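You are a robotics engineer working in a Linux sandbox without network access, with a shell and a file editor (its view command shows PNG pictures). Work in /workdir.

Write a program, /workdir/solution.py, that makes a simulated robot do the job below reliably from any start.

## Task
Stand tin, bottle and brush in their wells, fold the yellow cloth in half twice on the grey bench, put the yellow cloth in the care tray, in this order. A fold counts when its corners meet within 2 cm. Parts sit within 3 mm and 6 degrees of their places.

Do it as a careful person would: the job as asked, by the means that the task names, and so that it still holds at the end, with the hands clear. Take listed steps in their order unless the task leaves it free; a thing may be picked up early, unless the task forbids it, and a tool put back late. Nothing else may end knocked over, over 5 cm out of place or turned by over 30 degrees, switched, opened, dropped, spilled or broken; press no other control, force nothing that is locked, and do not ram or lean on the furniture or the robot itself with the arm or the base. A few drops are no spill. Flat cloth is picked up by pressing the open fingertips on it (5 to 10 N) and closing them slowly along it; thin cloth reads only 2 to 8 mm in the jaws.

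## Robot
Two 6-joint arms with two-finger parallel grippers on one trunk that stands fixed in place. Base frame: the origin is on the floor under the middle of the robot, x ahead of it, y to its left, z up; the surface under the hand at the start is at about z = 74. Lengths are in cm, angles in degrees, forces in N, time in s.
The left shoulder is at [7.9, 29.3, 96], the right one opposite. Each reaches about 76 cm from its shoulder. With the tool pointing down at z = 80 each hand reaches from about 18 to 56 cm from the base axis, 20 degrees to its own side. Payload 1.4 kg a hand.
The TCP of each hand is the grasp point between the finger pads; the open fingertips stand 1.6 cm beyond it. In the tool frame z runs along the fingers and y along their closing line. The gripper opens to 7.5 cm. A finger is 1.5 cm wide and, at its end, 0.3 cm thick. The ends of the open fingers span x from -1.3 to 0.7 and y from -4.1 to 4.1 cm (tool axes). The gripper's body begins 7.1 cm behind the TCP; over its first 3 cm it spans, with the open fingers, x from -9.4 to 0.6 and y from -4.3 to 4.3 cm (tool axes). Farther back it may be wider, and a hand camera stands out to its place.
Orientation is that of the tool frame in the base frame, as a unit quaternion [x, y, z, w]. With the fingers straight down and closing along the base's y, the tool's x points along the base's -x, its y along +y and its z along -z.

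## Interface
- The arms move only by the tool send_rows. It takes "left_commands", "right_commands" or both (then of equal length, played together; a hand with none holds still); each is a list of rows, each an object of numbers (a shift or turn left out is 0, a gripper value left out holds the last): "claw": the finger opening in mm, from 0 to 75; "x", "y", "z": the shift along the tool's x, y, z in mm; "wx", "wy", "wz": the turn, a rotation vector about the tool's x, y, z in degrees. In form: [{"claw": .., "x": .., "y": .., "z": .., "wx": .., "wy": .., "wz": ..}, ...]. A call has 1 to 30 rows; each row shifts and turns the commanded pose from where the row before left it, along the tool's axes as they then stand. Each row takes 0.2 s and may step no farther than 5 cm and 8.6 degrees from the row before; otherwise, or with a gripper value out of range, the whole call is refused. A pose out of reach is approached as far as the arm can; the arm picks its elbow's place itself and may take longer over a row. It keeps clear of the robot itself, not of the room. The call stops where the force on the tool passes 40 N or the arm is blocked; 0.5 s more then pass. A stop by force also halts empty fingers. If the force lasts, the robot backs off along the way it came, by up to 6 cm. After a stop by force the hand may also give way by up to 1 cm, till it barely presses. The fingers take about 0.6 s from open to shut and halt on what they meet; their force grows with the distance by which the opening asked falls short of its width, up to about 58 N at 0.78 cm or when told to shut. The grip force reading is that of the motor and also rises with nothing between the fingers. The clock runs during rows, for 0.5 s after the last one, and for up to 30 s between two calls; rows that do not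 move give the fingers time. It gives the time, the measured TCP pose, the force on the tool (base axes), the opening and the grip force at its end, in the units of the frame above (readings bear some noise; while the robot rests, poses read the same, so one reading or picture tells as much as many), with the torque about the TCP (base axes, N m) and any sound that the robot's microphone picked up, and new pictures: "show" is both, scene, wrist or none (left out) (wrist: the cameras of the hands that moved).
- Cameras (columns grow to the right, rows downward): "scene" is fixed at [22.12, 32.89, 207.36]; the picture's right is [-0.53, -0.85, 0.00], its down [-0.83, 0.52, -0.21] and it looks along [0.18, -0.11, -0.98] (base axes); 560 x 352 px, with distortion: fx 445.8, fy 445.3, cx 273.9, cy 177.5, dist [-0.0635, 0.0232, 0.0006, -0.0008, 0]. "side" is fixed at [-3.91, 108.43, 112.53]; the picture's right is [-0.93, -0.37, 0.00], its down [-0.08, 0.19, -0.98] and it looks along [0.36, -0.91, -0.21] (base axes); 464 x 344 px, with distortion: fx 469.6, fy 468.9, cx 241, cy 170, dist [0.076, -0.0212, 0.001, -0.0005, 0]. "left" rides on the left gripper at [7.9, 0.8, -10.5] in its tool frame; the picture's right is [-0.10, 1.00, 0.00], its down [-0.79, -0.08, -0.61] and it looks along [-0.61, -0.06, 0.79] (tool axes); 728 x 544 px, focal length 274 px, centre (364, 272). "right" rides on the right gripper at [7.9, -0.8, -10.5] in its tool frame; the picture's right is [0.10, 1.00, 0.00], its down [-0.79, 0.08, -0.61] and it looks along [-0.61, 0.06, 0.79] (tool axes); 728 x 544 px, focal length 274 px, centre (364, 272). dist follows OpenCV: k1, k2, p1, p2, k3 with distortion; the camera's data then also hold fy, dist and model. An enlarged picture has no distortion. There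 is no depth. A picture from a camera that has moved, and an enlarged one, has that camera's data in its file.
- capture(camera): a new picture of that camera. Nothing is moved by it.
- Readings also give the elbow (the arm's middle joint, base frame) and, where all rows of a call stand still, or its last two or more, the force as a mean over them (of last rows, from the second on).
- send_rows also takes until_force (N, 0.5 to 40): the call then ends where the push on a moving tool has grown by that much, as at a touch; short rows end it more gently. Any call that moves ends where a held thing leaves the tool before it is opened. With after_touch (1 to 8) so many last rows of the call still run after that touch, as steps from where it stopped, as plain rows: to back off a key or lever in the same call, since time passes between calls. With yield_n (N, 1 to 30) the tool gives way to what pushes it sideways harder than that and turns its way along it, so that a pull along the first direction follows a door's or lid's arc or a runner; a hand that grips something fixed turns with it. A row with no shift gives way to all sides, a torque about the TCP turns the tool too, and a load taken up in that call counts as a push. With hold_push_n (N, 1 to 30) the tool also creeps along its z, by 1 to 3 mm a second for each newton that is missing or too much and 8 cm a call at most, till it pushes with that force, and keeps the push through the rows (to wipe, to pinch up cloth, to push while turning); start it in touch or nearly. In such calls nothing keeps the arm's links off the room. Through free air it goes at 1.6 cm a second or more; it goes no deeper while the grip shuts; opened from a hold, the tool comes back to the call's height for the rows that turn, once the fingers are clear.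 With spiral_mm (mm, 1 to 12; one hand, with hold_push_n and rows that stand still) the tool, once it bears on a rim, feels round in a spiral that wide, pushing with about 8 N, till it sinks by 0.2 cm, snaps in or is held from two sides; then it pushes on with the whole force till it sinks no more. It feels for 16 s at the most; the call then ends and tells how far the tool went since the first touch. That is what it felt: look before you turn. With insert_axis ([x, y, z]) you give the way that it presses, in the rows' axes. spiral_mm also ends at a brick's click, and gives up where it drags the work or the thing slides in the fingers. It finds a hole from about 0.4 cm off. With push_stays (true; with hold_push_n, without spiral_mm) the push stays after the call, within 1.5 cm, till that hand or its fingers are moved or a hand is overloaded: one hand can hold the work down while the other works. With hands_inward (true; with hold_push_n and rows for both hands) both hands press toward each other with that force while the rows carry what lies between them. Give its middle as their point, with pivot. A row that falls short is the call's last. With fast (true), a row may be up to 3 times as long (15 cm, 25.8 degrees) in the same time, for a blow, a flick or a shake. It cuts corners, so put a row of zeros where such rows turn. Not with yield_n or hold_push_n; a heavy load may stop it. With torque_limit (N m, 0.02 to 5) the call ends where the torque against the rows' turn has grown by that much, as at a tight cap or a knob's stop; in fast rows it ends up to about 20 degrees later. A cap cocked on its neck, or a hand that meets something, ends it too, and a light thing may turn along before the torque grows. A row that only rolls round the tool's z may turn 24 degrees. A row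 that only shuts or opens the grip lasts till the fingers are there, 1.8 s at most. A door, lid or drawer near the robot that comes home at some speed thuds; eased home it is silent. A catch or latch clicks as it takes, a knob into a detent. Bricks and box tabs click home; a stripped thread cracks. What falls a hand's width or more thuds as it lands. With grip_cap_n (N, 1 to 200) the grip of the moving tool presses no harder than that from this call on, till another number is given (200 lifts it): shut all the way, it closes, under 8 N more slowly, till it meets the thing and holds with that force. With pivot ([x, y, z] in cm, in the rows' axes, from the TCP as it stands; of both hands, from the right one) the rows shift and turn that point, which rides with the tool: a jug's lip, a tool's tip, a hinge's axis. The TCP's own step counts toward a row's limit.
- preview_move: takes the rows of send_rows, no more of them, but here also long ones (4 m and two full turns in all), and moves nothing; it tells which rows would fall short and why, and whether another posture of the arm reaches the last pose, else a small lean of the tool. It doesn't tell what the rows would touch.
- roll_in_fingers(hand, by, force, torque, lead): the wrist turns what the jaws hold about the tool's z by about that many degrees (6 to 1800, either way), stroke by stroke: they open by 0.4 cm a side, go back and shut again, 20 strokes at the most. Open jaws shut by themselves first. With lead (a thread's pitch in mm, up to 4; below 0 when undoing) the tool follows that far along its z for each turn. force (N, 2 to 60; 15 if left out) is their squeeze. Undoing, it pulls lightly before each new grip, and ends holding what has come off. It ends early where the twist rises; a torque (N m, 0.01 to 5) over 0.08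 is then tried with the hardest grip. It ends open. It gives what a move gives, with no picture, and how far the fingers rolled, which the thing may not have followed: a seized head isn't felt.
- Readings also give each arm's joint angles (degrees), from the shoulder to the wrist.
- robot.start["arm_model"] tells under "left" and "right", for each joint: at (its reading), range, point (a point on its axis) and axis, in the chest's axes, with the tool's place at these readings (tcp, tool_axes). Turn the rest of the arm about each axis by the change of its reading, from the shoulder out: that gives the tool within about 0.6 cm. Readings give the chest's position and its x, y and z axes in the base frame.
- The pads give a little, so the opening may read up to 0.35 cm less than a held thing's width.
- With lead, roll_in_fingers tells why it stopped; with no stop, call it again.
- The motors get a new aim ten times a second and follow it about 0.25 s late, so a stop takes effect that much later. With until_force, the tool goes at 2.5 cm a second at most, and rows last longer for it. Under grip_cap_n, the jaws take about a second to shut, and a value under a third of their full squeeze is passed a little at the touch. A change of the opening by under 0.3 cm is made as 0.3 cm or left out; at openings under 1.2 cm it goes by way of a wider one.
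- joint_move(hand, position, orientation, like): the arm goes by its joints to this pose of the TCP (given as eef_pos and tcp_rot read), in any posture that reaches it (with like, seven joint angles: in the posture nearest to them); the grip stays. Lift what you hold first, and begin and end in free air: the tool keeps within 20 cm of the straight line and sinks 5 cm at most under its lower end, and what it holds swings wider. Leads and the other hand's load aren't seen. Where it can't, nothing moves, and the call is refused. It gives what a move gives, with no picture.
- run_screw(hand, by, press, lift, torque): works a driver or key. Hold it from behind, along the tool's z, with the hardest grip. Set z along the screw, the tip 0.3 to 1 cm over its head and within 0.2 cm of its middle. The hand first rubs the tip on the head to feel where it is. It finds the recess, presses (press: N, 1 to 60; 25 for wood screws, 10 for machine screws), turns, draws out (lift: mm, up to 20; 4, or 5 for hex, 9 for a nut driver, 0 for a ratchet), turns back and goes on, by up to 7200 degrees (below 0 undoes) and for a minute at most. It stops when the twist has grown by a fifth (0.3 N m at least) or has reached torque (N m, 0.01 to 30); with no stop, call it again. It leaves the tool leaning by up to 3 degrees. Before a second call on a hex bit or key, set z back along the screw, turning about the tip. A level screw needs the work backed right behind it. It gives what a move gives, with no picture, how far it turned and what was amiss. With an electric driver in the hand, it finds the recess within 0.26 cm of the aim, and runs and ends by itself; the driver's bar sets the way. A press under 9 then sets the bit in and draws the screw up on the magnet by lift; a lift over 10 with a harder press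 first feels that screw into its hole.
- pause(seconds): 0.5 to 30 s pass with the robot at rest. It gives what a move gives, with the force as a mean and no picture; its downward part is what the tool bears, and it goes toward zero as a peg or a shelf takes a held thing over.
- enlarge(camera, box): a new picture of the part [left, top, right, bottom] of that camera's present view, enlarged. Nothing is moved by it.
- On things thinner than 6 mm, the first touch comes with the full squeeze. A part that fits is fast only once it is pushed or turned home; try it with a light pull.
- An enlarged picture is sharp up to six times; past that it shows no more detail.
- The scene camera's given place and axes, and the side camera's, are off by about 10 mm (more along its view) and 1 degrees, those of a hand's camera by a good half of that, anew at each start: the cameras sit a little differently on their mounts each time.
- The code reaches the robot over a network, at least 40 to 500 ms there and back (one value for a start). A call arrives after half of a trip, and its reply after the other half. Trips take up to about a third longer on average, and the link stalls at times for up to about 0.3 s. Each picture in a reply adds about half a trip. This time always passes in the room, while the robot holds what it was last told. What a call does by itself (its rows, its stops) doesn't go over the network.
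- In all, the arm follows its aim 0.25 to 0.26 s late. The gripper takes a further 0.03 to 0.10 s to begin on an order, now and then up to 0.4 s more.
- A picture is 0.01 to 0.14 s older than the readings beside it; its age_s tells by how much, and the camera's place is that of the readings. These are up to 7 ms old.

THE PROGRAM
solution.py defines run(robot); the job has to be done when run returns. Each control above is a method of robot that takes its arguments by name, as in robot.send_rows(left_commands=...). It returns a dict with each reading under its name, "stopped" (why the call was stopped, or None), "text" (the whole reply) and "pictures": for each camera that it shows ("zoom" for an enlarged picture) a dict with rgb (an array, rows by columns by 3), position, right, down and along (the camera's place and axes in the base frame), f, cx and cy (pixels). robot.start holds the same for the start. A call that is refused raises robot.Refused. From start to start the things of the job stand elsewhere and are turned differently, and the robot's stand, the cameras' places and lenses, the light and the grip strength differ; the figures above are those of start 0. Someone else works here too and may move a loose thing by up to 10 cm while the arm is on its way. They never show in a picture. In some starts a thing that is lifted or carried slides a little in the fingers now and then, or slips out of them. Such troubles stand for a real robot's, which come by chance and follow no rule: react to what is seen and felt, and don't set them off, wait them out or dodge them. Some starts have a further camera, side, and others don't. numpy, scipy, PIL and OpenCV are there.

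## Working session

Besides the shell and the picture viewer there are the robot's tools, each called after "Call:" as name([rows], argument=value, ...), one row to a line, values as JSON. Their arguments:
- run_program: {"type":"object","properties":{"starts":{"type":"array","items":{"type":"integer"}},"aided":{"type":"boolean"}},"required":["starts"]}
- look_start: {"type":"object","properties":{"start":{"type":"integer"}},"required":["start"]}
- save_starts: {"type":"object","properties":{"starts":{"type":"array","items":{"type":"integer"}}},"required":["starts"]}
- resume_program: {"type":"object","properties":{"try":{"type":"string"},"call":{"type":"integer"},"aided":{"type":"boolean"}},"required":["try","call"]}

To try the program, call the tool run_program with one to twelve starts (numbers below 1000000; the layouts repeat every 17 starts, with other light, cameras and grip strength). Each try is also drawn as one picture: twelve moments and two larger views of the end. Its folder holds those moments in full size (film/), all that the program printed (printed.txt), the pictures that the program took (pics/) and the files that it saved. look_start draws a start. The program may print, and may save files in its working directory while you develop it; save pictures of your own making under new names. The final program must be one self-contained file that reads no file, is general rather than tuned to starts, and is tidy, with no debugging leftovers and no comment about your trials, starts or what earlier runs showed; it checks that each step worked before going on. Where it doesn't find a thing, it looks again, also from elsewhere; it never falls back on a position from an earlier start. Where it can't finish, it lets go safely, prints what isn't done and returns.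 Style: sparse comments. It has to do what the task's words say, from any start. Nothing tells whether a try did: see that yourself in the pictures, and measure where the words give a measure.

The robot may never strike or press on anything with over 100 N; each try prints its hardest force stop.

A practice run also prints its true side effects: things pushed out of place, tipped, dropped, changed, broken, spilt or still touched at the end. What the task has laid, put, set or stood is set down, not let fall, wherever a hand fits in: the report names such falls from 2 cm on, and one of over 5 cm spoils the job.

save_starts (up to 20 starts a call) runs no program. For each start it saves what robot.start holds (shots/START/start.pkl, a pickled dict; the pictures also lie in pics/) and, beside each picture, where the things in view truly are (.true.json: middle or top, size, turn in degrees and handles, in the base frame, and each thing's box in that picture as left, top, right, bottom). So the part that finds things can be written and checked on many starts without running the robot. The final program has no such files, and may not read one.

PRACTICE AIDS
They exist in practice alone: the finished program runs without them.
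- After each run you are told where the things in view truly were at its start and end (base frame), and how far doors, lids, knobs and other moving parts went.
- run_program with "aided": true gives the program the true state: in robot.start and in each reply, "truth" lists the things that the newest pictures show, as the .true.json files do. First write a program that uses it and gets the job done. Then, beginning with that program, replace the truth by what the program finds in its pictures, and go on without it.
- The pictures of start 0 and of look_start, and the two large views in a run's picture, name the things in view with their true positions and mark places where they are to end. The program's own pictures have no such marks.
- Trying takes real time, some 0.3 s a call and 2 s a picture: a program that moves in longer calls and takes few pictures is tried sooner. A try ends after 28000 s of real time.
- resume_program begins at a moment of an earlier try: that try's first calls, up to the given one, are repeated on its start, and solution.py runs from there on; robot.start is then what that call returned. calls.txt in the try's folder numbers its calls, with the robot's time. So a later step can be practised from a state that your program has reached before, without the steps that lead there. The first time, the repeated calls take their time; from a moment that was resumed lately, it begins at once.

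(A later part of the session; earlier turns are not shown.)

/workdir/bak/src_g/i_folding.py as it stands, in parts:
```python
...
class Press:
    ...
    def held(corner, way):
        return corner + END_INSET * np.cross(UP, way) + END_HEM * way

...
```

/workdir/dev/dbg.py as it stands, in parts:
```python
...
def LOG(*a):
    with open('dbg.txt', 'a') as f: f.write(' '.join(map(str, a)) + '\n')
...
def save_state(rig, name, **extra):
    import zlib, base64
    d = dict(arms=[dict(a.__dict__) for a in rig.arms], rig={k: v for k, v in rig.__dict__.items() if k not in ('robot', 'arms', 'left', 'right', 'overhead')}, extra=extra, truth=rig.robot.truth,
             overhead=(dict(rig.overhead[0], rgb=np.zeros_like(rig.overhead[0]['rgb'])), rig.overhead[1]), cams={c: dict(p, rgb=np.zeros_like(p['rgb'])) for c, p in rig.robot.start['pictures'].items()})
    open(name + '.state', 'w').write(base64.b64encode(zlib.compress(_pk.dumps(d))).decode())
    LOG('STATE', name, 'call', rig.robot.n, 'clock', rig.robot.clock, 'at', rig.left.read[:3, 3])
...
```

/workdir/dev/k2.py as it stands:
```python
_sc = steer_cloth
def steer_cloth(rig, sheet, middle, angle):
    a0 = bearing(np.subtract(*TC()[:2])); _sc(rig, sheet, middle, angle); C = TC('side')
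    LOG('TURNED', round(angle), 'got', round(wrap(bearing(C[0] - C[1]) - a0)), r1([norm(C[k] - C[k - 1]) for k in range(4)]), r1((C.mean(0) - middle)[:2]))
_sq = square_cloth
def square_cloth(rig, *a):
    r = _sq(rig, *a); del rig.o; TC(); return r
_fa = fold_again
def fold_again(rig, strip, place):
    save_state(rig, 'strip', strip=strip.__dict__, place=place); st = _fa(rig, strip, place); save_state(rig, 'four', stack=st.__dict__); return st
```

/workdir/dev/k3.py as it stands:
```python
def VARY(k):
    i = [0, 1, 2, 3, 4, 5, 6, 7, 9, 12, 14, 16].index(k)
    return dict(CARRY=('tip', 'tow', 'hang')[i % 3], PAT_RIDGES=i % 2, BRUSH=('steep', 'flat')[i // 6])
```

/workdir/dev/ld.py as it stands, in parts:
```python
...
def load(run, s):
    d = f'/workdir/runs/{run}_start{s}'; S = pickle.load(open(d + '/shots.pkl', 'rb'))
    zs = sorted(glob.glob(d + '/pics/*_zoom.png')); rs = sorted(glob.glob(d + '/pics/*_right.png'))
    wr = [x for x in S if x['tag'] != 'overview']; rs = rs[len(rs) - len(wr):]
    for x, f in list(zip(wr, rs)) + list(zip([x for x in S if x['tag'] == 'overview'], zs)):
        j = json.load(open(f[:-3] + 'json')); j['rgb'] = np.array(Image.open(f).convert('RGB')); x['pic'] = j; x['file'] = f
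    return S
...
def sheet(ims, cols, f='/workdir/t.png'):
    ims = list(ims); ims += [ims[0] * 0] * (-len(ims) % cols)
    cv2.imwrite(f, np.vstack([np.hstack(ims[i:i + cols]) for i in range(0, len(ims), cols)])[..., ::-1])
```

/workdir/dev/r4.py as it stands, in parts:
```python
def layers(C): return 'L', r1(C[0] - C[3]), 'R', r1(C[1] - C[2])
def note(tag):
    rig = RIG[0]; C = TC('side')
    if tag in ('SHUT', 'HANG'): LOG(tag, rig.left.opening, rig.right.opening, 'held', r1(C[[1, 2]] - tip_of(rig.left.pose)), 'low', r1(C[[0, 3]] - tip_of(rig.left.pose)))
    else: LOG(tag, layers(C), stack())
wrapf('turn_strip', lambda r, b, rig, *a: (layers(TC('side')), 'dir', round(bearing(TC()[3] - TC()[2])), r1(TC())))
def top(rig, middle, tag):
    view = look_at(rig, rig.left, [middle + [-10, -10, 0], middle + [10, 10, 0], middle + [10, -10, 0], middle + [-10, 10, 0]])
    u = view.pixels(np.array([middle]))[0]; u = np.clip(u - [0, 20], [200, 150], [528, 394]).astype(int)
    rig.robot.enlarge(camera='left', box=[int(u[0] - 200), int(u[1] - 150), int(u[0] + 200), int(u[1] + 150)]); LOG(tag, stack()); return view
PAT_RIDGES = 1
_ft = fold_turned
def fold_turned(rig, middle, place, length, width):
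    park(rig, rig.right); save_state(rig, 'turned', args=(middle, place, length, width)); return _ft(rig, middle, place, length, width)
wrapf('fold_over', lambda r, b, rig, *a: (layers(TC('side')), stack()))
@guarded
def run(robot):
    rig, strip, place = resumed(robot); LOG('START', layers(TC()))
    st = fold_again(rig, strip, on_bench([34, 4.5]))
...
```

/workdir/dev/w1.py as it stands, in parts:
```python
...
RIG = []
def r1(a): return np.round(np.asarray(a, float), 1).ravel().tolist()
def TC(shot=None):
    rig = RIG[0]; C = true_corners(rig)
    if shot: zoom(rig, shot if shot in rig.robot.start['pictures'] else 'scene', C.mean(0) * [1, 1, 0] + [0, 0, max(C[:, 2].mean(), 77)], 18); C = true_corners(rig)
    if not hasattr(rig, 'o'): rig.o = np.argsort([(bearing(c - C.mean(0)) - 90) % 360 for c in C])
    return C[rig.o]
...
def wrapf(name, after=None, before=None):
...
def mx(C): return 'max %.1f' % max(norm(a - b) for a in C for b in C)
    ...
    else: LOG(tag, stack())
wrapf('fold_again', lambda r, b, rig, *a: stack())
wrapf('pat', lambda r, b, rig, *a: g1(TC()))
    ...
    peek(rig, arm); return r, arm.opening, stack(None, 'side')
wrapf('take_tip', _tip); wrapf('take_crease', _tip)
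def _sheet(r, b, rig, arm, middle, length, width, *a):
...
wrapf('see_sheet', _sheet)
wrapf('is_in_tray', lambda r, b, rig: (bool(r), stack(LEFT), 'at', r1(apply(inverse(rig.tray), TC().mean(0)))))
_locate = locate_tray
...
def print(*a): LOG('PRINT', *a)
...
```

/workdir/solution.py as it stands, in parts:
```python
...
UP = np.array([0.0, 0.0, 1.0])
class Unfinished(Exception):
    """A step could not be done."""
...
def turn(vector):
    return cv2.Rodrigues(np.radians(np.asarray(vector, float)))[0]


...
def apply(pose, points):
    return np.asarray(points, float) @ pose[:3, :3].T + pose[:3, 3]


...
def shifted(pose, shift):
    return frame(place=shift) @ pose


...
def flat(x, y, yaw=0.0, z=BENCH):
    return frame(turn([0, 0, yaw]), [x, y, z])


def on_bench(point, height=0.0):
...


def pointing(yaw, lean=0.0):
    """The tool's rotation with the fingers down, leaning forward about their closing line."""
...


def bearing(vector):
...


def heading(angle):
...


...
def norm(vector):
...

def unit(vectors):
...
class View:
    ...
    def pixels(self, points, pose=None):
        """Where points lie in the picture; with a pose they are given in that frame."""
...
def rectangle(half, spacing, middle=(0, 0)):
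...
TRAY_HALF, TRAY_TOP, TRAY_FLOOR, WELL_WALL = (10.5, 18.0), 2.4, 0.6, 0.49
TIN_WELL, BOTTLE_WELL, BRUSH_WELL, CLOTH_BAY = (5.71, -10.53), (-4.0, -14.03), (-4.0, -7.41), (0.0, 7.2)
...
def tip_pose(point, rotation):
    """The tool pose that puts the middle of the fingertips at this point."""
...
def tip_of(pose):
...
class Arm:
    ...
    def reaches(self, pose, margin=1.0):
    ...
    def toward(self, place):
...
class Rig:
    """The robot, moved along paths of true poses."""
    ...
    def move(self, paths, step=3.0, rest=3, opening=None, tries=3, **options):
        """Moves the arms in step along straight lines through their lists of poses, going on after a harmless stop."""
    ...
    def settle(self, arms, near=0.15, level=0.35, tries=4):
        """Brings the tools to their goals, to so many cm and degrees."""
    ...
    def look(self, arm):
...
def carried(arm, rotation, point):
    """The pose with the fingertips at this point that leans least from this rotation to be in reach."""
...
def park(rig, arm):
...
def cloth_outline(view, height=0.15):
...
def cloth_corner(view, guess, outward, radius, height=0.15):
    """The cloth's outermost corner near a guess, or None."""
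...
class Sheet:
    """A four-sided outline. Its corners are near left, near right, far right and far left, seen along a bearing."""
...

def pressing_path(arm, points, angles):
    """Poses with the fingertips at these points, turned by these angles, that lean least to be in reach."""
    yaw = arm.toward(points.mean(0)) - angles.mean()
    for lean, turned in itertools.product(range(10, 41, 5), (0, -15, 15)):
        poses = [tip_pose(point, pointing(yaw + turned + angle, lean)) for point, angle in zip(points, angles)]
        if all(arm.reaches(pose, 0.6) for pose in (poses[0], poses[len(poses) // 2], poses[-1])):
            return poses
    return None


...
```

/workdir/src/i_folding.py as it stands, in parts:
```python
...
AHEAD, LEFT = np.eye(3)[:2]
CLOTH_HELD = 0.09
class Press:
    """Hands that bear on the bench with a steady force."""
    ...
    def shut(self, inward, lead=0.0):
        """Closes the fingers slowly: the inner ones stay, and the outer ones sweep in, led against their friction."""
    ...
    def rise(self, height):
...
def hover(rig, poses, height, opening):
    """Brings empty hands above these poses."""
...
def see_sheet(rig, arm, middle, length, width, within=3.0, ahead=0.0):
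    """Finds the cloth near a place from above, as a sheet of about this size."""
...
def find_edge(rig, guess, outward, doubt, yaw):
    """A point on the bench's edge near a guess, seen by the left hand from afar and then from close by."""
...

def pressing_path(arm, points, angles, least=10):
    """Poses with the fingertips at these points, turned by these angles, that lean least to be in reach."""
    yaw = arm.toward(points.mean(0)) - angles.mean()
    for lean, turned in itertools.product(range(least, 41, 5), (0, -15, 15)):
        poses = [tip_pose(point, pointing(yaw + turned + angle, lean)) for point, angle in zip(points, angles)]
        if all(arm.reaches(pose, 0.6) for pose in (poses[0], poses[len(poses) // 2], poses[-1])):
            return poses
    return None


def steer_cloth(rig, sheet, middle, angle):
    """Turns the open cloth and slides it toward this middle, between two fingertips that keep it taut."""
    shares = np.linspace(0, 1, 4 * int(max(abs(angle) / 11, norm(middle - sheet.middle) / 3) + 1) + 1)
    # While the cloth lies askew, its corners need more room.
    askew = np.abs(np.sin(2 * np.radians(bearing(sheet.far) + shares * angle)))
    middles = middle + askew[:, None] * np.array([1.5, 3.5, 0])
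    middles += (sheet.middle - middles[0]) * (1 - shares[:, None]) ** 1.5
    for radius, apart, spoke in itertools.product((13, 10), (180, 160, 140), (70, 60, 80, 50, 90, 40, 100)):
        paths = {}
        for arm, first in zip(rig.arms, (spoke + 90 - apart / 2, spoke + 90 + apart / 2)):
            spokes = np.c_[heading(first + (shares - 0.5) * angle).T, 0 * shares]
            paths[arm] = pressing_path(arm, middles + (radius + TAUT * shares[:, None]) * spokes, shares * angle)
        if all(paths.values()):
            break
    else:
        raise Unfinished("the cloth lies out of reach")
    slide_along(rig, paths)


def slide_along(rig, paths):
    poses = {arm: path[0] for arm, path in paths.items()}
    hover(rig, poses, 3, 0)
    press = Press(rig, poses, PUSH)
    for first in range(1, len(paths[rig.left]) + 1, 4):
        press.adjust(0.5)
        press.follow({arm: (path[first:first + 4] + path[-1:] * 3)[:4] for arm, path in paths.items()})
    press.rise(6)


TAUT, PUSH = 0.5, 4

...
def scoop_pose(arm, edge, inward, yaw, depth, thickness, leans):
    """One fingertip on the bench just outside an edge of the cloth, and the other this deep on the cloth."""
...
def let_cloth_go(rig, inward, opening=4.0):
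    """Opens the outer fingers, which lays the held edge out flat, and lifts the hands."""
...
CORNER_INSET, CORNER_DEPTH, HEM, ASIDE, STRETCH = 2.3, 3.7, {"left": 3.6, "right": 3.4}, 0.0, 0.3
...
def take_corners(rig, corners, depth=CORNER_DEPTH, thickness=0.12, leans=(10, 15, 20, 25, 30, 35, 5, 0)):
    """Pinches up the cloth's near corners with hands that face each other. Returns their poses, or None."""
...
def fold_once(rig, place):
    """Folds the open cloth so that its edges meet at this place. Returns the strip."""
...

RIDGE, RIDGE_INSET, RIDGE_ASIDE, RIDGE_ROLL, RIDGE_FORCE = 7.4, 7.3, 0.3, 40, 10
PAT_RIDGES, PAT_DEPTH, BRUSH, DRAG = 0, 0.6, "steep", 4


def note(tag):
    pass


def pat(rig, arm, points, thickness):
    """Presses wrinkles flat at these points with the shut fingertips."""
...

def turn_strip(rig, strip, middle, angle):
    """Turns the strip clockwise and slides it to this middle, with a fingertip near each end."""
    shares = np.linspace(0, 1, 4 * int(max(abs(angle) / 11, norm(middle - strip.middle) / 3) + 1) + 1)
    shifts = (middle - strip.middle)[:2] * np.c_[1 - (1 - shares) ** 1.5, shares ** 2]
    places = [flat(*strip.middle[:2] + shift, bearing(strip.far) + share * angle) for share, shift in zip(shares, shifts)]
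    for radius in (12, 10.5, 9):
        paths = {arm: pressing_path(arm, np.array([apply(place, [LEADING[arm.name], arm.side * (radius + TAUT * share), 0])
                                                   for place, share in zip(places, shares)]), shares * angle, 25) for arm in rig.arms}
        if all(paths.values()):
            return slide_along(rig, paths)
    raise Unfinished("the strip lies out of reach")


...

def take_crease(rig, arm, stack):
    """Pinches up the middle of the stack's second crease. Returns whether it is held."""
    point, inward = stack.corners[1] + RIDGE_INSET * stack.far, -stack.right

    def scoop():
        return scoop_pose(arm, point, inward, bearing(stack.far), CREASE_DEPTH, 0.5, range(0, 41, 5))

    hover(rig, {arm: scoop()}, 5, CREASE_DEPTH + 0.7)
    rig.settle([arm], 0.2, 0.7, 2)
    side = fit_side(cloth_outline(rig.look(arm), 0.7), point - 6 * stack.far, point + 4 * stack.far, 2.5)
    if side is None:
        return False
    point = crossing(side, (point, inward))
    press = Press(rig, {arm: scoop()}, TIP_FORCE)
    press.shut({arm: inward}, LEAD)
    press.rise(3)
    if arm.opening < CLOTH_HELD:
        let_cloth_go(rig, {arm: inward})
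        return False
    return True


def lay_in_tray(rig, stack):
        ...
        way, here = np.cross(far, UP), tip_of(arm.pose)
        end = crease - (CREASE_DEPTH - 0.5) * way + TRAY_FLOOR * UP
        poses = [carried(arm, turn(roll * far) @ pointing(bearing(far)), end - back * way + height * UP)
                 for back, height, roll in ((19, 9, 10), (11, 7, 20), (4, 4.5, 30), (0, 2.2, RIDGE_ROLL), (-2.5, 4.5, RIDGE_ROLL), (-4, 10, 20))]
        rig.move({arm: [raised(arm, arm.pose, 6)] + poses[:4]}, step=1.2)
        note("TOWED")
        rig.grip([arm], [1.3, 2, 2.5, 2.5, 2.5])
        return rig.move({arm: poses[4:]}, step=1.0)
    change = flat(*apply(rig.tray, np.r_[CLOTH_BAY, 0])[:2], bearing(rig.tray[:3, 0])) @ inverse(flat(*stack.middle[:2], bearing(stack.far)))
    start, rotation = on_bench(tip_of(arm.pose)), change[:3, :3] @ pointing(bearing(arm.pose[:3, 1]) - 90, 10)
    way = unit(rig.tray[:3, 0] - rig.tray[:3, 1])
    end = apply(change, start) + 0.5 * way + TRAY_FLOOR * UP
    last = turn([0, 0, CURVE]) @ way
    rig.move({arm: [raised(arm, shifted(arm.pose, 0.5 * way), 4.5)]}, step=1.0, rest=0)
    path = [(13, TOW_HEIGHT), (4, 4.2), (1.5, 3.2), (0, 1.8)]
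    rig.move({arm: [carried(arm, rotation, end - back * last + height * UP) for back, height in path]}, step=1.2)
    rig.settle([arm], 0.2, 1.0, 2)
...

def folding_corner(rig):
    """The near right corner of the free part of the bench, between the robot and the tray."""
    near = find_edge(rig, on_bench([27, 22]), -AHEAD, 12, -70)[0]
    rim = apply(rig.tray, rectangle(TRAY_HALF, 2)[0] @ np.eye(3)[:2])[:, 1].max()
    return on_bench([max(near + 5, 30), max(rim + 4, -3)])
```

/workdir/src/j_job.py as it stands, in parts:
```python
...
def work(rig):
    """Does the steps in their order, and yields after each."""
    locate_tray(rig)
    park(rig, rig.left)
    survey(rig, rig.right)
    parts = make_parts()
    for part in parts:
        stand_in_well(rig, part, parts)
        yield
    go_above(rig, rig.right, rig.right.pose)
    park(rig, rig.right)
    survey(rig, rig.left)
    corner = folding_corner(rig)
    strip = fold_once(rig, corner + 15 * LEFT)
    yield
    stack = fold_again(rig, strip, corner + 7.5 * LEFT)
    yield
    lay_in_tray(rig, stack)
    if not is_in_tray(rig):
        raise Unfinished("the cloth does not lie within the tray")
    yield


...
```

```bash
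cd /workdir && python3 - <<'E'
s=open('src/i_folding.py').read()
s=s.replace("def pressing_path(arm, points, angles, least=10):","def pressing_path(arm, points, angles):").replace("range(least, 41, 5), (0, -15, 15)","range(10, 41, 5), (0, -15, 15)")
s=s.replace('''    slide_along(rig, paths)


def slide_along(rig, paths):
    poses = {arm: path[0] for arm, path in paths.items()}
    hover(rig, poses, 3, 0)
    press = Press(rig, poses, PUSH)
    for first in range(1, len(paths[rig.left]) + 1, 4):
''','''    slide_along(rig, paths, 6)


def slide_along(rig, paths, rise, opening=0, force=4):
    """Slides the fingertips along these paths with a light push, and lifts them."""
    poses = {arm: path[0] for arm, path in paths.items()}
    hover(rig, poses, 3, opening)
    press = Press(rig, poses, force)
    for first in range(1, len(paths[rig.left]) + 1, 4):
''').replace("    press.rise(6)\n\n\nTAUT, PUSH = 0.5, 4","    press.rise(rise)\n\n\nTAUT = 0.5")
a=s.index("def turn_strip"); b=s.index("def take_crease")
s=s[:a]+'''def turning_places(sheet, middle, angle):
    """The shares and places of a sheet that turns by this angle, going ahead early and sideways late to this middle."""
    shares = np.linspace(0, 1, 4 * int(max(abs(angle) / 11, norm(middle - sheet.middle) / 3) + 1) + 1)
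    shifts = (middle - sheet.middle)[:2] * np.c_[1 - (1 - shares) ** 2, shares ** 2]
    return [(share, flat(*sheet.middle[:2] + shift, bearing(sheet.far) + share * angle)) for share, shift in zip(shares, shifts)]


def turn_strip(rig, strip, middle, angle):
    """Turns the strip clockwise and slides it to this middle, with a fingertip near each end."""
    paths = {arm: [carried(arm, pointing(yaw + part * share * angle, 25), apply(place, [ahead, arm.side * (11.5 + TAUT * share), 0]))
                   for share, place in turning_places(strip, middle, angle)]
             for arm, ahead, yaw, part in ((rig.left, 1.5, 20, 0.8), (rig.right, -1.5, 95, 0.5))}
    slide_along(rig, paths, 2)
    rig.move({rig.right: [shifted(rig.right.pose, 6 * UP - 12 * LEFT)]}, rest=0)


END_LEANS, ASKEW = (30, 35), 12
END_DEPTH, END_HEM, END_ROLL, END_LOW, ARC, BACK = 3.0, 0.0, 30, 1.8, 6, 21.5


def fold_over(rig, poses, strip, crease):
    """Draws the strip back by its held end till its middle is this far ahead, and lays that end on the other."""
    way, across, hem = strip.far, -strip.right, END_DEPTH + END_HEM
    span = norm((tip_of(poses[rig.left]) - tip_of(poses[rig.right]))[:2])
    corners = dict(zip(rig.arms, strip.corners[[3, 2]] - max(strip.middle[0] - crease, 0) / way[0] * way))

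    def follow(path, **options):
        middle = sum(corners.values()) / 2
        change = turn([0, 0, bearing(way) - bearing(strip.far)])
        rig.move({arm: [carried(arm, turn(share * END_ROLL * across) @ change @ poses[arm][:3, :3],
                                middle + arm.side * span / 2 * across - short * way + height * UP) for short, height, share in path]
                  for arm in rig.arms}, **options)

    follow([(BACK, 6.5, 0), (17, ARC + 0.5, 0.3)], step=1.2, rest=0)
    seen = set()
    for stop in ((12, ARC, 0.7), (hem + 4, 0.75 * ARC, 1)):
        follow([stop], step=1.0)
        note("STOP")
        for arm in rig.arms:
            corner = cloth_corner(rig.look(arm), corners[arm], unit(arm.side * across + way), 3 if arm in seen else 6)
            if corner is not None:
                corners[arm] = corner
                seen.add(arm)
        across = unit(corners[rig.left] - corners[rig.right])
        way = np.cross(across, UP)
    follow([(hem + 1.2, END_LOW + 1.0, 1), (hem, END_LOW, 1)], step=1.0)
    rig.settle(rig.arms, 0.15, 1.0, 2)
    note("LAID")
    let_cloth_go(rig, dict.fromkeys(rig.arms, -way), 3.0)
    return sum(corners.values()) / 2 - 7.5 * way


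def fold_again(rig, strip, place):
    """Turns the strip to point ahead, and folds it so that its crease lies at this place. Returns the stack."""
    length, width = strip.length, strip.width
    pat(rig, rig.left, [corner + 2.3 * strip.far + 2 * side * strip.right for corner, side in zip(strip.corners[1::-1], (-1, 1))], 0.25)
    middle = place + 16.5 * np.r_[heading(ASKEW), 0]
    turn_strip(rig, strip, middle, ASKEW - 90 - bearing(strip.far))
    return fold_turned(rig, middle, place, length, width)


def fold_turned(rig, middle, place, length, width):
    for attempt in range(4):
        park(rig, rig.right)
        strip = see_sheet(rig, rig.left, middle, width, length, ahead=ASKEW)
        poses = take_corners(rig, dict(zip(rig.arms, strip.corners)), END_DEPTH, 0.25, END_LEANS)
        if poses is not None:
            laid = fold_over(rig, poses, strip, place[0])
            park(rig, rig.right)
            return see_sheet(rig, rig.left, laid, width, length / 2, ahead=ASKEW)
    raise Unfinished("the cloth could not be folded a second time")


# ---------------------------------------------------------------- laying the cloth in the tray

TOW_HEIGHT, STACK_TURN, STACK_FORCE = 4.5, -90, 6
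THICK, LEAD = 0.4, 1.0
TIP_DEPTH, CURVE, TIP_FORCE = 4.8, 10, 10


def turn_stack(rig, stack, middle, angle):
    """Turns the stack under the open fingertips of the left hand, and slides it to this middle."""
    arm, places = rig.left, turning_places(stack, middle, angle)
    yaw = arm.toward(middle) - angle / 2
    for lean in range(0, 31, 5):
        path = [tip_pose(apply(place, 0.5 * UP), pointing(yaw + share * angle, lean)) for share, place in places]
        if all(arm.reaches(pose, 0.6) for pose in path):
            return slide_along(rig, {arm: path}, 4, 7.4, STACK_FORCE)
    raise Unfinished("the folded cloth lies out of reach")


def take_tip(rig, arm, stack):
    """Pinches up the stack's far right corner. Returns whether it is held."""
    corner, inward = stack.corners[2], -unit(stack.right + stack.far)

    def scoop():
        return scoop_pose(arm, corner, inward, bearing(inward) - 90, TIP_DEPTH, THICK, range(0, 41, 5))

    hover(rig, {arm: scoop()}, 6, TIP_DEPTH + 0.7)
    rig.settle([arm], 0.2, 0.7, 2)
    outline = cloth_outline(rig.look(arm), 0.4)
    near = outline[np.linalg.norm(outline - corner, axis=1) < 3.5]
    if len(near) > 15:
        corner = corner + ((near - corner) @ inward).min() * inward
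    press = Press(rig, {arm: scoop()}, TIP_FORCE)
    press.shut({arm: inward}, 0.7 * LEAD)
    press.rise(2.5)
    if arm.opening < CLOTH_HELD:
        let_cloth_go(rig, {arm: inward})
        return False
    return True


def lay_in_tray(rig, stack, place):
    """Turns the stack's open corner to the tray, tows it by that corner over the rim, and lays it down in the bay."""
    arm = rig.right
    turn_stack(rig, stack, place, STACK_TURN - bearing(stack.far))
    park(rig, rig.left)
    for attempt in range(3):
        stack = see_sheet(rig, arm, place, 15, 15)
        if take_tip(rig, arm, stack):
            break
    else:
        raise Unfinished("the folded cloth could not be picked up")
'''+s[s.index("    change = flat(*apply(rig.tray, np.r_[CLOTH_BAY, 0])[:2]"):]
s=s.replace('''RIDGE, RIDGE_INSET, RIDGE_ASIDE, RIDGE_ROLL, RIDGE_FORCE = 7.4, 7.3, 0.3, 40, 10
PAT_RIDGES, PAT_DEPTH, BRUSH, DRAG = 0, 0.6, "steep", 4
''','PAT_DEPTH = 0.6\n')
s=s[:s.index("def folding_corner")]+'''def free_corner(rig):
    """The near right corner of the free part of the bench, between its edge and the tray."""
    near = find_edge(rig, on_bench([27, 22]), -AHEAD, 12, -70)[0]
    rim = apply(rig.tray, rectangle(TRAY_HALF, 2)[0] @ np.eye(3)[:2])[:, 1].max()
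    return on_bench([max(near, 26), max(rim, -7)])
'''
open('src/i_folding.py','w').write(s)
s=open('src/j_job.py').read()
a=s.index("    corner = folding_corner"); b=s.index("    if not is_in_tray")
s=s[:a]+'''    corner = free_corner(rig)
    strip = fold_once(rig, corner + [5, 19, 0])
    yield
    stack = fold_again(rig, strip, corner + [3, 9, 0])
    yield
    lay_in_tray(rig, stack, corner + [13, 12, 0])
'''+s[b:]
open('src/j_job.py','w').write(s)
s=open('dev/w1.py').read()
a=s.index("def note(tag):"); b=s.index("wrapf('fold_again'")
s=s[:a]+'''def layers(C): return 'L', r1(C[0] - C[3]), 'R', r1(C[1] - C[2])
def stack(way=None, shot=None):
    C = TC(shot); return 'LT', r1(C[0] - C[3]), 'RT', r1(C[1] - C[3]), 'RB', r1(C[2] - C[3]), mx(C)
def note(tag):
    rig = RIG[0]
    if not hasattr(rig, 'second'): return
    C = TC('side'); tip = tip_of(rig.left.pose)
    if tag == 'SHUT': LOG(tag, rig.left.opening, rig.right.opening, 'held', r1(C[[1, 2]] - tip), 'low', r1(C[[0, 3]] - tip))
    elif tag == 'STOP': LOG(tag, rig.left.opening, rig.right.opening, 'LB at', r1(C[3, :2]), 'from tip', r1(C[3] - tip))
    else: LOG(tag, stack())
def top(rig, middle, tag, arm=None):
    arm = arm or rig.left; view = rig.look(arm)
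    u = view.pixels(np.array([middle]))[0]; u = np.clip(u, [160, 120], [568, 424]).astype(int)
    rig.robot.enlarge(camera=arm.name, box=[int(u[0] - 160), int(u[1] - 120), int(u[0] + 160), int(u[1] + 120)]); LOG(tag, stack())
wrapf('turn_strip', lambda r, b, rig, *a: (layers(TC('side')), 'dir', round(bearing(TC()[3] - TC()[2])), r1(TC()[2, :2])), lambda rig, *a: setattr(rig, 'second', 1))
wrapf('turn_stack', lambda r, b, rig, *a: stack(None, 'side'), lambda rig, st, *a: top(rig, st.middle, 'TOP'))
wrapf('fold_over', lambda r, b, rig, *a: stack(None, 'side'))
'''+s[b:]
s=s.replace("wrapf('take_tip', _tip); wrapf('take_crease', _tip)","wrapf('take_tip', _tip)")
s=s.replace("wrapf('is_in_tray', lambda r, b, rig: (bool(r), stack(LEFT)","wrapf('is_in_tray', lambda r, b, rig: (top(rig, TC().mean(0) - [7, -7, 0], 'TRAYTOP', rig.right), bool(r), stack(LEFT)")
open('dev/w1.py','w').write(s)
open('dev/k3.py','w').write('''def VARY(k):
    i = [0, 1, 2, 3, 4, 5, 6, 7, 9, 12, 14, 16].index(k)
    return dict(ASIDE=(0.0, 0.8)[i % 2], ARC=(5, 7.5)[i // 2 % 2], END_DEPTH=(2.6, 3.4, 3.0)[i // 4], STACK_TURN=(-90, -90, 90)[i % 3])
''')
s=open('dev/k2.py').read()
s=s[:s.index("_fa = fold_again")]+'''_ft = fold_turned
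def fold_turned(rig, middle, place, length, width):
    save_state(rig, 'turned', args=(middle, place, length, width)); st = _ft(rig, middle, place, length, width); save_state(rig, 'four', stack=st.__dict__); return st
'''
open('dev/k2.py','w').write(s)
E
dev/build.sh dev/dbg.py dev/w1.py dev/nop.py dev/k2.py dev/k3.py && python3 -c "import solution" && cat > /tmp/chk.py <<'E'
import sys; sys.path.insert(0,'/workdir')
import pickle, numpy as np
from solution import *
start=pickle.load(open('/workdir/shots/5/start.pkl','rb'))
class R: pass
r=R(); r.start=start; rig=Rig(r)
for near,rim in ((33,-6.2),(26,3.8),(28,3.8),(28,-1.2),(26,-7),(33,-7),(26,-1.2)):
    c=on_bench([near,rim]); o=np.array([[0,0,0],[0,30,0],[15,30,0],[15,0,0]])+c+[5,4,0]
    strip=Sheet(np.concatenate([np.linspace(o[k-1],o[k],60) for k in range(4)]))
    middle=c+[3,9,0]+16.5*np.r_[heading(ASKEW),0]; angle=ASKEW-90
    pl=turning_places(strip,middle,angle)
    C=np.array([apply(p,[[7.5,15,0],[7.5,-15,0],[-7.5,15,0],[-7.5,-15,0]]) for s,p in pl]).reshape(-1,3)
    out=[]
    for arm, ahead, yaw, part in ((rig.left, 1.5, 20, 0.8), (rig.right, -1.5, 95, 0.5)):
        ps=[carried(arm, pointing(yaw + part * share * angle, 25), apply(place, [ahead, arm.side * (11.5 + TAUT * share), 0])) for share,place in pl]
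        out.append([round(np.degrees(np.arccos(-p[2,2]))) for p in ps[::8]]); out.append(r1(tip_of(ps[-1])[:2]))
    print(near,rim,'min',r1(C.min(0)[:2]-c[:2]),out)
    st=Sheet.__new__(Sheet); st.middle=c+[10.3,10.5,0]; st.far=np.r_[heading(12),0]
    for ang in (-102,78):
        places=turning_places(st,c+[13,12,0],ang); arm=rig.left; yaw=arm.toward(st.middle)-ang/2
        print('   stack', [lean for lean in range(0,31,5) if all(arm.reaches(tip_pose(apply(p,0.5*UP),pointing(yaw+s*ang,lean)),0.6) for s,p in places)])
E
python3 /tmp/chk.py
```

```text
(no output)
```

```bash
cd /workdir && rm -f dbg.txt; sed -i 's/^class R: pass/from builtins import print\nclass R: pass/' /tmp/chk.py && python3 /tmp/chk.py
```

```text
33 -6.2 min [2.0, 0.9] [[25, 25, 25, 25, 35], [64.2, 7.3], [25, 25, 25, 25, 25], [40.1, 5.2]]
   stack [0, 5, 10, 15, 20, 25, 30]
   stack [0, 5, 10, 15, 20, 25, 30]
26 3.8 min [2.0, 0.9] [[25, 25, 25, 25, 25], [57.2, 17.3], [25, 25, 25, 25, 25], [33.1, 15.2]]
   stack [0, 5, 10, 15, 20, 25, 30]
   stack [0, 5, 10, 15, 20, 25, 30]
28 3.8 min [2.0, 0.9] [[25, 25, 25, 25, 25], [59.2, 17.3], [25, 25, 25, 25, 25], [35.1, 15.2]]
   stack [0, 5, 10, 15, 20, 25, 30]
   stack [0, 5, 10, 15, 20, 25, 30]
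28 -1.2 min [2.0, 0.9] [[25, 25, 25, 25, 25], [59.2, 12.3], [25, 25, 25, 25, 25], [35.1, 10.2]]
   stack [0, 5, 10, 15, 20, 25, 30]
   stack [0, 5, 10, 15, 20, 25, 30]
26 -7 min [2.0, 0.9] [[25, 25, 25, 25, 25], [57.2, 6.5], [25, 25, 25, 25, 25], [33.1, 4.4]]
   stack [0, 5, 10, 15, 20, 25, 30]
   stack [0, 5, 10, 15, 20, 25, 30]
33 -7 min [2.0, 0.9] [[25, 25, 25, 25, 35], [64.2, 6.5], [25, 25, 25, 25, 25], [40.1, 4.4]]
   stack [0, 5, 10, 15, 20, 25, 30]
   stack [0, 5, 10, 15, 20, 25, 30]
26 -1.2 min [2.0, 0.9] [[25, 25, 25, 25, 25], [57.2, 12.3], [25, 25, 25, 25, 25], [33.1, 10.2]]
   stack [0, 5, 10, 15, 20, 25, 30]
   stack [0, 5, 10, 15, 20, 25, 30]
```

Call:
run_program(starts=[0,1,2,3,4,5,6,7,9,12,14,16], aided=true)

```text
start 0: the program ran to its end; ended at 322 s after 257 calls; force stops 0; side effects: none; picture: runs/064_start0/film.png
truly, at the start (base frame, cm): green wax tin middle [28.4, 0.7, 75.2], turned -108.0 degrees; wooden polishing brush middle [29.3, -17.4, 75.4], turned 47.0 degrees; leather cream bottle middle [30.2, -25.4, 77.4], turned -87.0 degrees; yellow cloth middle [41.6, 27.6, 74.1], its own corners [[28.5, 45.5, 74.1], [23.9, 15.6, 74.1], [53.9, 10.4, 74.1], [58.4, 40.3, 74.1]], 100% lying open; grey bench top [63.8, 0.3, 74.0], turned -90.0 degrees; care tray top [47.5, -7.0, 74.6], turned -90.0 degrees; wooden care tray middle [47.5, -14.2, 75.2], turned -90.0 degrees
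truly, at the end (base frame, cm): green wax tin middle [28.4, 0.7, 75.2], turned -108.0 degrees; wooden polishing brush middle [29.3, -17.4, 75.4], turned 47.0 degrees; leather cream bottle middle [30.2, -25.4, 77.4], turned -87.0 degrees; yellow cloth middle [40.5, 16.4, 74.5], its own corners [[47.7, 9.5, 74.7], [47.4, 11.5, 75.0], [47.3, 8.3, 74.1], [47.4, 8.8, 74.3]], 29% lying open; grey bench top [63.8, 0.3, 74.0], turned -90.0 degrees; care tray top [47.5, -7.0, 74.6], turned -90.0 degrees; wooden care tray middle [47.5, -14.2, 75.2], turned -90.0 degrees

start 1: the program ran to its end; ended at 395 s after 290 calls; force stops 0; side effects: none; picture: runs/064_start1/film.png
truly, at the start (base frame, cm): green wax tin middle [38.7, -9.0, 75.2], turned -86.0 degrees; wooden polishing brush middle [40.3, -30.0, 75.4], turned 2.0 degrees; leather cream bottle middle [38.3, -39.3, 77.4], turned -66.0 degrees; yellow cloth middle [53.2, 15.3, 74.1], its own corners [[37.3, 30.7, 74.1], [37.8, 0.5, 74.1], [68.2, 0.4, 74.1], [67.6, 30.7, 74.1]], 100% lying open; grey bench top [73.7, -9.7, 74.0], turned -90.0 degrees; care tray top [57.5, -17.0, 74.6], turned -90.0 degrees; wooden care tray middle [57.5, -24.2, 75.2], turned -90.0 degrees
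truly, at the end (base frame, cm): green wax tin middle [38.7, -9.0, 75.2], turned -86.0 degrees; wooden polishing brush middle [40.3, -30.0, 75.4], turned 2.0 degrees; leather cream bottle middle [38.3, -39.3, 77.4], turned -66.0 degrees; yellow cloth middle [58.8, -15.5, 75.2], its own corners [[63.2, -24.8, 76.0], [59.2, -10.9, 76.6], [64.4, -23.0, 75.5], [63.5, -23.5, 74.7]], 27% lying open; grey bench top [73.7, -9.7, 74.0], turned -90.0 degrees; care tray top [57.5, -17.0, 74.6], turned -90.0 degrees; glue brush middle [14.2, 70.6, 76.3], turned -170.0 degrees; white charger middle [27.7, 81.8, 86.6], turned -90.0 degrees; crusted glue pot middle [-8.1, 79.6, 81.3], turned 180.0 degrees; glue-caked board middle [-8.3, 79.6, 77.0], turned -179.0 degrees; wooden care tray middle [57.5, -24.2, 75.2], turned -90.0 degrees

start 2: the program ran to its end; ended at 434 s after 288 calls; force stops 0; side effects: none; picture: runs/064_start2/film.png
truly, at the start (base frame, cm): green wax tin middle [35.9, -5.9, 75.2], turned -87.0 degrees; wooden polishing brush middle [34.9, -18.1, 75.4], turned 150.0 degrees; leather cream bottle middle [33.8, -34.1, 77.4], turned -108.0 degrees; yellow cloth middle [53.1, 21.5, 74.1], its own corners [[38.0, 37.8, 74.1], [36.9, 7.5, 74.1], [67.3, 5.8, 74.1], [68.4, 36.1, 74.1]], 100% lying open; grey bench top [68.7, -4.7, 74.0], turned -90.0 degrees; care tray top [52.5, -12.0, 74.6], turned -90.0 degrees; wooden care tray middle [52.5, -19.2, 75.2], turned -90.0 degrees
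truly, at the end (base frame, cm): green wax tin middle [35.9, -5.9, 75.2], turned -87.0 degrees; wooden polishing brush middle [34.9, -18.1, 75.4], turned 150.0 degrees; leather cream bottle middle [33.8, -34.1, 77.4], turned -108.0 degrees; yellow cloth middle [54.5, -11.3, 75.2], its own corners [[50.7, -1.4, 76.8], [53.6, -17.5, 76.5], [49.7, -1.9, 74.7], [49.3, -2.4, 74.8]], 26% lying open; grey bench top [68.7, -4.7, 74.0], turned -90.0 degrees; care tray top [52.5, -12.0, 74.6], turned -90.0 degrees; glue brush middle [9.2, 75.6, 76.3], turned -170.0 degrees; white charger middle [22.7, 86.8, 86.6], turned -90.0 degrees; wooden care tray middle [52.5, -19.2, 75.2], turned -90.0 degrees
truly, parts that move: brown mailer right front ear turns from 90 (shut) to 0 (open) degrees: -0 at the start, -0 to -0 on the way, -0 at the end; brown mailer front wall turns from 90 (shut) to 0 (open) degrees: 0 at the start, 0 to 0 on the way, 0 at the end

start 3: the program ran to its end; ended at 416 s after 288 calls; force stops 0; side effects: none; picture: runs/064_start3/film.png
truly, at the start (base frame, cm): green wax tin middle [37.1, -15.5, 75.2], turned -101.0 degrees; wooden polishing brush middle [39.1, -28.6, 75.4], turned -126.0 degrees; leather cream bottle middle [42.6, -36.1, 77.4], turned -73.0 degrees; yellow cloth middle [54.0, 18.8, 74.1], its own corners [[37.0, 33.1, 74.1], [39.7, 2.9, 74.1], [70.0, 5.0, 74.1], [67.3, 35.2, 74.1]], 100% lying open; grey bench top [73.7, -9.7, 74.0], turned -90.0 degrees; care tray top [57.5, -17.0, 74.6], turned -90.0 degrees; wooden care tray middle [57.5, -24.2, 75.2], turned -90.0 degrees
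truly, at the end (base frame, cm): green wax tin middle [37.1, -15.5, 75.2], turned -101.0 degrees; wooden polishing brush middle [39.1, -28.6, 75.4], turned -126.0 degrees; leather cream bottle middle [42.6, -36.1, 77.4], turned -73.0 degrees; yellow cloth middle [53.8, -15.7, 76.0], its own corners [[64.8, -16.6, 74.7], [63.2, -15.9, 75.2], [46.3, -7.1, 76.4], [65.2, -20.8, 74.7]], 29% lying open; grey bench top [73.7, -9.7, 74.0], turned -90.0 degrees; care tray top [57.5, -17.0, 74.6], turned -90.0 degrees; glue brush middle [14.2, 70.6, 76.3], turned -170.0 degrees; white charger middle [27.7, 81.8, 86.6], turned -90.0 degrees; crusted glue pot middle [-8.1, 79.6, 81.3], turned 180.0 degrees; glue-caked board middle [-8.3, 79.6, 77.0], turned -179.0 degrees; wooden care tray middle [57.5, -24.2, 75.2], turned -90.0 degrees

start 4: the program ran to its end; ended at 485 s after 315 calls; force stops 0; side effects: none; picture: runs/064_start4/film.png
truly, at the start (base frame, cm): green wax tin middle [39.8, -11.7, 75.2], turned -80.0 degrees; wooden polishing brush middle [40.3, -25.4, 75.4], turned -136.0 degrees; leather cream bottle middle [42.4, -36.7, 77.4], turned -73.0 degrees; yellow cloth middle [53.2, 19.4, 74.1], its own corners [[37.5, 35.1, 74.1], [37.6, 4.8, 74.1], [67.9, 4.3, 74.1], [67.9, 34.5, 74.1]], 100% lying open; grey bench top [73.7, -9.7, 74.0], turned -90.0 degrees; care tray top [57.5, -17.0, 74.6], turned -90.0 degrees; wooden care tray middle [57.5, -24.2, 75.2], turned -90.0 degrees
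truly, at the end (base frame, cm): green wax tin middle [39.8, -11.7, 75.2], turned -80.0 degrees; wooden polishing brush middle [40.3, -25.4, 75.4], turned -136.0 degrees; leather cream bottle middle [42.4, -36.7, 77.4], turned -73.0 degrees; yellow cloth middle [57.2, -15.3, 76.0], its own corners [[67.3, -23.1, 76.1], [67.4, -17.8, 77.1], [49.8, -4.5, 75.3], [64.6, -23.1, 74.7]], 30% lying open; grey bench top [73.7, -9.7, 74.0], turned -90.0 degrees; care tray top [57.5, -17.0, 74.6], turned -90.0 degrees; glue brush middle [14.2, 70.6, 76.3], turned -170.0 degrees; white charger middle [27.7, 81.8, 86.6], turned -90.0 degrees; crusted glue pot middle [-8.1, 79.6, 81.3], turned 180.0 degrees; wooden care tray middle [57.5, -24.2, 75.2], turned -90.0 degrees; glue-caked board middle [-8.3, 79.6, 77.0], turned -179.0 degrees

start 5: the program ran to its end; ended at 371 s after 289 calls; force stops 0; side effects: none; picture: runs/064_start5/film.png
truly, at the start (base frame, cm): green wax tin middle [39.3, -16.3, 75.2], turned -105.0 degrees; wooden polishing brush middle [40.0, -29.9, 75.4], turned 47.0 degrees; leather cream bottle middle [40.9, -39.4, 77.4], turned -84.0 degrees; yellow cloth middle [54.2, 11.4, 74.1], its own corners [[38.5, 27.0, 74.1], [38.6, -3.2, 74.1], [69.0, -3.7, 74.1], [68.9, 26.6, 74.1]], 100% lying open; grey bench top [73.7, -9.7, 74.0], turned -90.0 degrees; care tray top [57.5, -17.0, 74.6], turned -90.0 degrees
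truly, at the end (base frame, cm): green wax tin middle [39.3, -16.3, 75.2], turned -105.0 degrees; wooden polishing brush middle [40.0, -29.9, 75.4], turned 47.0 degrees; leather cream bottle middle [40.9, -39.4, 77.4], turned -84.0 degrees; yellow cloth middle [59.3, -17.1, 75.2], its own corners [[55.3, -9.1, 75.3], [55.1, -10.3, 77.4], [52.8, -7.9, 74.7], [53.7, -7.9, 74.9]], 29% lying open; grey bench top [73.7, -9.7, 74.0], turned -90.0 degrees; care tray top [57.5, -17.0, 74.6], turned -90.0 degrees; glue brush middle [14.2, 70.6, 76.3], turned -170.0 degrees; white charger middle [27.7, 81.8, 86.6], turned -90.0 degrees; crusted glue pot middle [-8.1, 79.6, 81.3], turned 180.0 degrees; glue-caked board middle [-8.3, 79.6, 77.0], turned -179.0 degrees

start 6: the program ran to its end; ended at 403 s after 283 calls; force stops 0; side effects: none; picture: runs/064_start6/film.png
truly, at the start (base frame, cm): green wax tin middle [35.3, -5.2, 75.2], turned -113.0 degrees; wooden polishing brush middle [34.1, -18.5, 75.4], turned -114.0 degrees; leather cream bottle middle [36.0, -28.0, 77.4], turned -86.0 degrees; yellow cloth middle [53.0, 25.0, 74.1], its own corners [[33.6, 35.8, 74.1], [42.0, 6.7, 74.1], [71.3, 14.5, 74.1], [63.0, 43.6, 74.1]], 100% lying open; grey bench top [68.8, 0.3, 74.0], turned -90.0 degrees; care tray top [52.5, -7.0, 74.6], turned -90.0 degrees; wooden care tray middle [52.5, -14.2, 75.2], turned -90.0 degrees
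truly, at the end (base frame, cm): green wax tin middle [35.3, -5.2, 75.2], turned -113.0 degrees; wooden polishing brush middle [34.1, -18.5, 75.4], turned -114.0 degrees; leather cream bottle middle [36.0, -28.0, 77.4], turned -86.0 degrees; yellow cloth middle [51.1, -6.3, 75.8], its own corners [[61.7, -10.7, 77.2], [61.6, -8.5, 76.4], [42.6, 3.2, 76.5], [60.3, -10.8, 74.7]], 30% lying open; grey bench top [68.8, 0.3, 74.0], turned -90.0 degrees; care tray top [52.5, -7.0, 74.6], turned -90.0 degrees

start 7: the program ran to its end; ended at 371 s after 286 calls; force stops 0; side effects: none; picture: runs/064_start7/film.png
truly, at the start (base frame, cm): green wax tin middle [39.6, -16.5, 75.2], turned -90.0 degrees; wooden polishing brush middle [39.1, -28.1, 75.4], turned 129.0 degrees; leather cream bottle middle [39.2, -36.9, 77.4], turned -101.0 degrees; yellow cloth middle [55.9, 14.1, 74.1], its own corners [[36.8, 25.4, 74.1], [44.4, -3.9, 74.1], [74.0, 3.2, 74.1], [66.4, 32.5, 74.1]], 100% lying open; grey bench top [73.7, -9.7, 74.0], turned -90.0 degrees; care tray top [57.5, -17.0, 74.6], turned -90.0 degrees
truly, at the end (base frame, cm): green wax tin middle [39.6, -16.5, 75.2], turned -90.0 degrees; wooden polishing brush middle [39.1, -28.1, 75.4], turned 129.0 degrees; leather cream bottle middle [39.2, -36.9, 77.4], turned -101.0 degrees; yellow cloth middle [58.1, -16.2, 75.4], its own corners [[64.6, -23.8, 77.4], [58.5, -12.6, 75.6], [64.8, -22.8, 74.7], [63.8, -22.7, 74.8]], 27% lying open; grey bench top [73.7, -9.7, 74.0], turned -90.0 degrees; care tray top [57.5, -17.0, 74.6], turned -90.0 degrees; glue brush middle [14.2, 70.6, 76.3], turned -170.0 degrees; white charger middle [27.7, 81.8, 86.6], turned -90.0 degrees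; crusted glue pot middle [-8.1, 79.6, 81.3], turned 180.0 degrees; glue-caked board middle [-8.3, 79.6, 77.0], turned -179.0 degrees; wooden care tray middle [57.5, -24.2, 75.2], turned -90.0 degrees

start 9: the program ran to its end; ended at 454 s after 293 calls; force stops 0; side effects: none; picture: runs/064_start9/film.png
truly, at the start (base frame, cm): green wax tin middle [27.8, -16.7, 75.2], turned -108.0 degrees; wooden polishing brush middle [30.3, -30.4, 75.4], turned 147.0 degrees; leather cream bottle middle [28.3, -40.7, 77.4], turned -88.0 degrees; yellow cloth middle [46.8, 11.5, 74.1], its own corners [[34.3, 29.8, 74.1], [28.7, 0.1, 74.1], [58.5, -6.1, 74.1], [64.0, 23.6, 74.1]], 100% lying open; grey bench top [63.7, -14.7, 74.0], turned -90.0 degrees; care tray top [47.5, -22.0, 74.6], turned -90.0 degrees; wooden care tray middle [47.5, -29.2, 75.2], turned -90.0 degrees
truly, at the end (base frame, cm): green wax tin middle [27.8, -16.7, 75.2], turned -108.0 degrees; wooden polishing brush middle [30.3, -30.4, 75.4], turned 147.0 degrees; leather cream bottle middle [28.3, -40.7, 77.4], turned -88.0 degrees; yellow cloth middle [47.9, -22.4, 75.0], its own corners [[41.4, -15.9, 75.0], [40.9, -17.5, 75.2], [42.7, -12.0, 74.7], [43.4, -12.2, 75.7]], 31% lying open; grey bench top [63.7, -14.7, 74.0], turned -90.0 degrees; care tray top [47.5, -22.0, 74.6], turned -90.0 degrees; glue brush middle [4.2, 65.6, 76.3], turned -170.0 degrees; wooden care tray middle [47.5, -29.2, 75.2], turned -90.0 degrees; crusted glue pot middle [-18.1, 74.6, 81.3], turned 180.0 degrees; thread spool middle [15.4, 93.3, 79.6], turned 180.0 degrees; glue-caked board middle [-18.3, 74.6, 77.0], turned -179.0 degrees

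start 12: the program ran to its end; ended at 319 s after 227 calls; force stops 0; side effects: none; picture: runs/064_start12/film.png
truly, at the start (base frame, cm): green wax tin middle [28.6, -11.1, 75.2], turned -91.0 degrees; wooden polishing brush middle [27.0, -20.4, 75.4], turned -164.0 degrees; leather cream bottle middle [27.4, -34.0, 77.4], turned -68.0 degrees; yellow cloth middle [40.5, 13.2, 74.1], its own corners [[24.7, 28.8, 74.1], [25.0, -1.5, 74.1], [55.3, -1.8, 74.1], [55.1, 28.5, 74.1]], 100% lying open; grey bench top [63.7, -9.7, 74.0], turned -90.0 degrees; care tray top [47.5, -17.0, 74.6], turned -90.0 degrees; wooden care tray middle [47.5, -24.2, 75.2], turned -90.0 degrees
truly, at the end (base frame, cm): green wax tin middle [28.6, -11.1, 75.2], turned -91.0 degrees; wooden polishing brush middle [27.0, -20.4, 75.4], turned -164.0 degrees; leather cream bottle middle [27.4, -34.0, 77.4], turned -68.0 degrees; yellow cloth middle [36.2, 5.1, 74.7], its own corners [[43.8, 12.8, 75.6], [24.5, 5.1, 74.1], [45.3, 12.7, 74.1], [45.9, 12.2, 74.2]], 34% lying open; grey bench top [63.7, -9.7, 74.0], turned -90.0 degrees; care tray top [47.5, -17.0, 74.6], turned -90.0 degrees; white charger middle [17.7, 81.8, 86.6], turned -90.0 degrees; wooden care tray middle [47.5, -24.2, 75.2], turned -90.0 degrees

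start 14: the program ran to its end; ended at 475 s after 289 calls; force stops 0; side effects: none; picture: runs/064_start14/film.png
truly, at the start (base frame, cm): green wax tin middle [34.4, -5.9, 75.2], turned -117.0 degrees; wooden polishing brush middle [36.1, -17.8, 75.4], turned -19.0 degrees; leather cream bottle middle [37.7, -32.2, 77.4], turned -96.0 degrees; yellow cloth middle [48.2, 19.6, 74.1], its own corners [[31.8, 34.5, 74.1], [33.3, 4.3, 74.1], [63.7, 5.2, 74.1], [62.1, 35.5, 74.1]], 100% lying open; grey bench top [68.7, -4.7, 74.0], turned -90.0 degrees; care tray top [52.5, -12.0, 74.6], turned -90.0 degrees; wooden care tray middle [52.5, -19.2, 75.2], turned -90.0 degrees
truly, at the end (base frame, cm): green wax tin middle [34.4, -5.9, 75.2], turned -117.0 degrees; wooden polishing brush middle [36.1, -17.8, 75.4], turned -19.0 degrees; leather cream bottle middle [37.7, -32.2, 77.4], turned -96.0 degrees; yellow cloth middle [51.8, -9.4, 75.8], its own corners [[60.6, -20.7, 75.9], [49.7, -3.1, 76.0], [41.9, -2.7, 74.1], [59.2, -17.7, 74.7]], 39% lying open; grey bench top [68.7, -4.7, 74.0], turned -90.0 degrees; care tray top [52.5, -12.0, 74.6], turned -90.0 degrees; glue brush middle [9.2, 75.6, 76.3], turned -170.0 degrees; white charger middle [22.7, 86.8, 86.6], turned -90.0 degrees; wooden care tray middle [52.5, -19.2, 75.2], turned -90.0 degrees

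start 16: the program ran to its end; ended at 409 s after 265 calls; force stops 0; side effects: none; picture: runs/064_start16/film.png
truly, at the start (base frame, cm): green wax tin middle [40.1, -14.1, 75.2], turned -82.0 degrees; wooden polishing brush middle [39.8, -29.2, 75.4], turned -110.0 degrees; leather cream bottle middle [41.8, -39.3, 77.4], turned -67.0 degrees; yellow cloth middle [57.4, 11.6, 74.1], its own corners [[41.8, 27.4, 74.1], [41.7, -2.9, 74.1], [72.0, -3.6, 74.1], [72.2, 26.6, 74.1]], 100% lying open; grey bench top [73.7, -14.7, 74.0], turned -90.0 degrees; care tray top [57.5, -22.0, 74.6], turned -90.0 degrees; wooden care tray middle [57.5, -29.2, 75.2], turned -90.0 degrees
truly, at the end (base frame, cm): green wax tin middle [40.1, -14.1, 75.2], turned -82.0 degrees; wooden polishing brush middle [39.8, -29.2, 75.4], turned -110.0 degrees; leather cream bottle middle [41.8, -39.3, 77.4], turned -67.0 degrees; yellow cloth middle [46.0, 5.0, 74.5], its own corners [[39.8, 14.0, 74.7], [44.3, -1.8, 75.0], [41.7, 15.3, 74.1], [42.6, 15.7, 74.2]], 33% lying open; grey bench top [73.7, -14.7, 74.0], turned -90.0 degrees; care tray top [57.5, -22.0, 74.6], turned -90.0 degrees; wooden care tray middle [57.5, -29.2, 75.2], turned -90.0 degrees
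```

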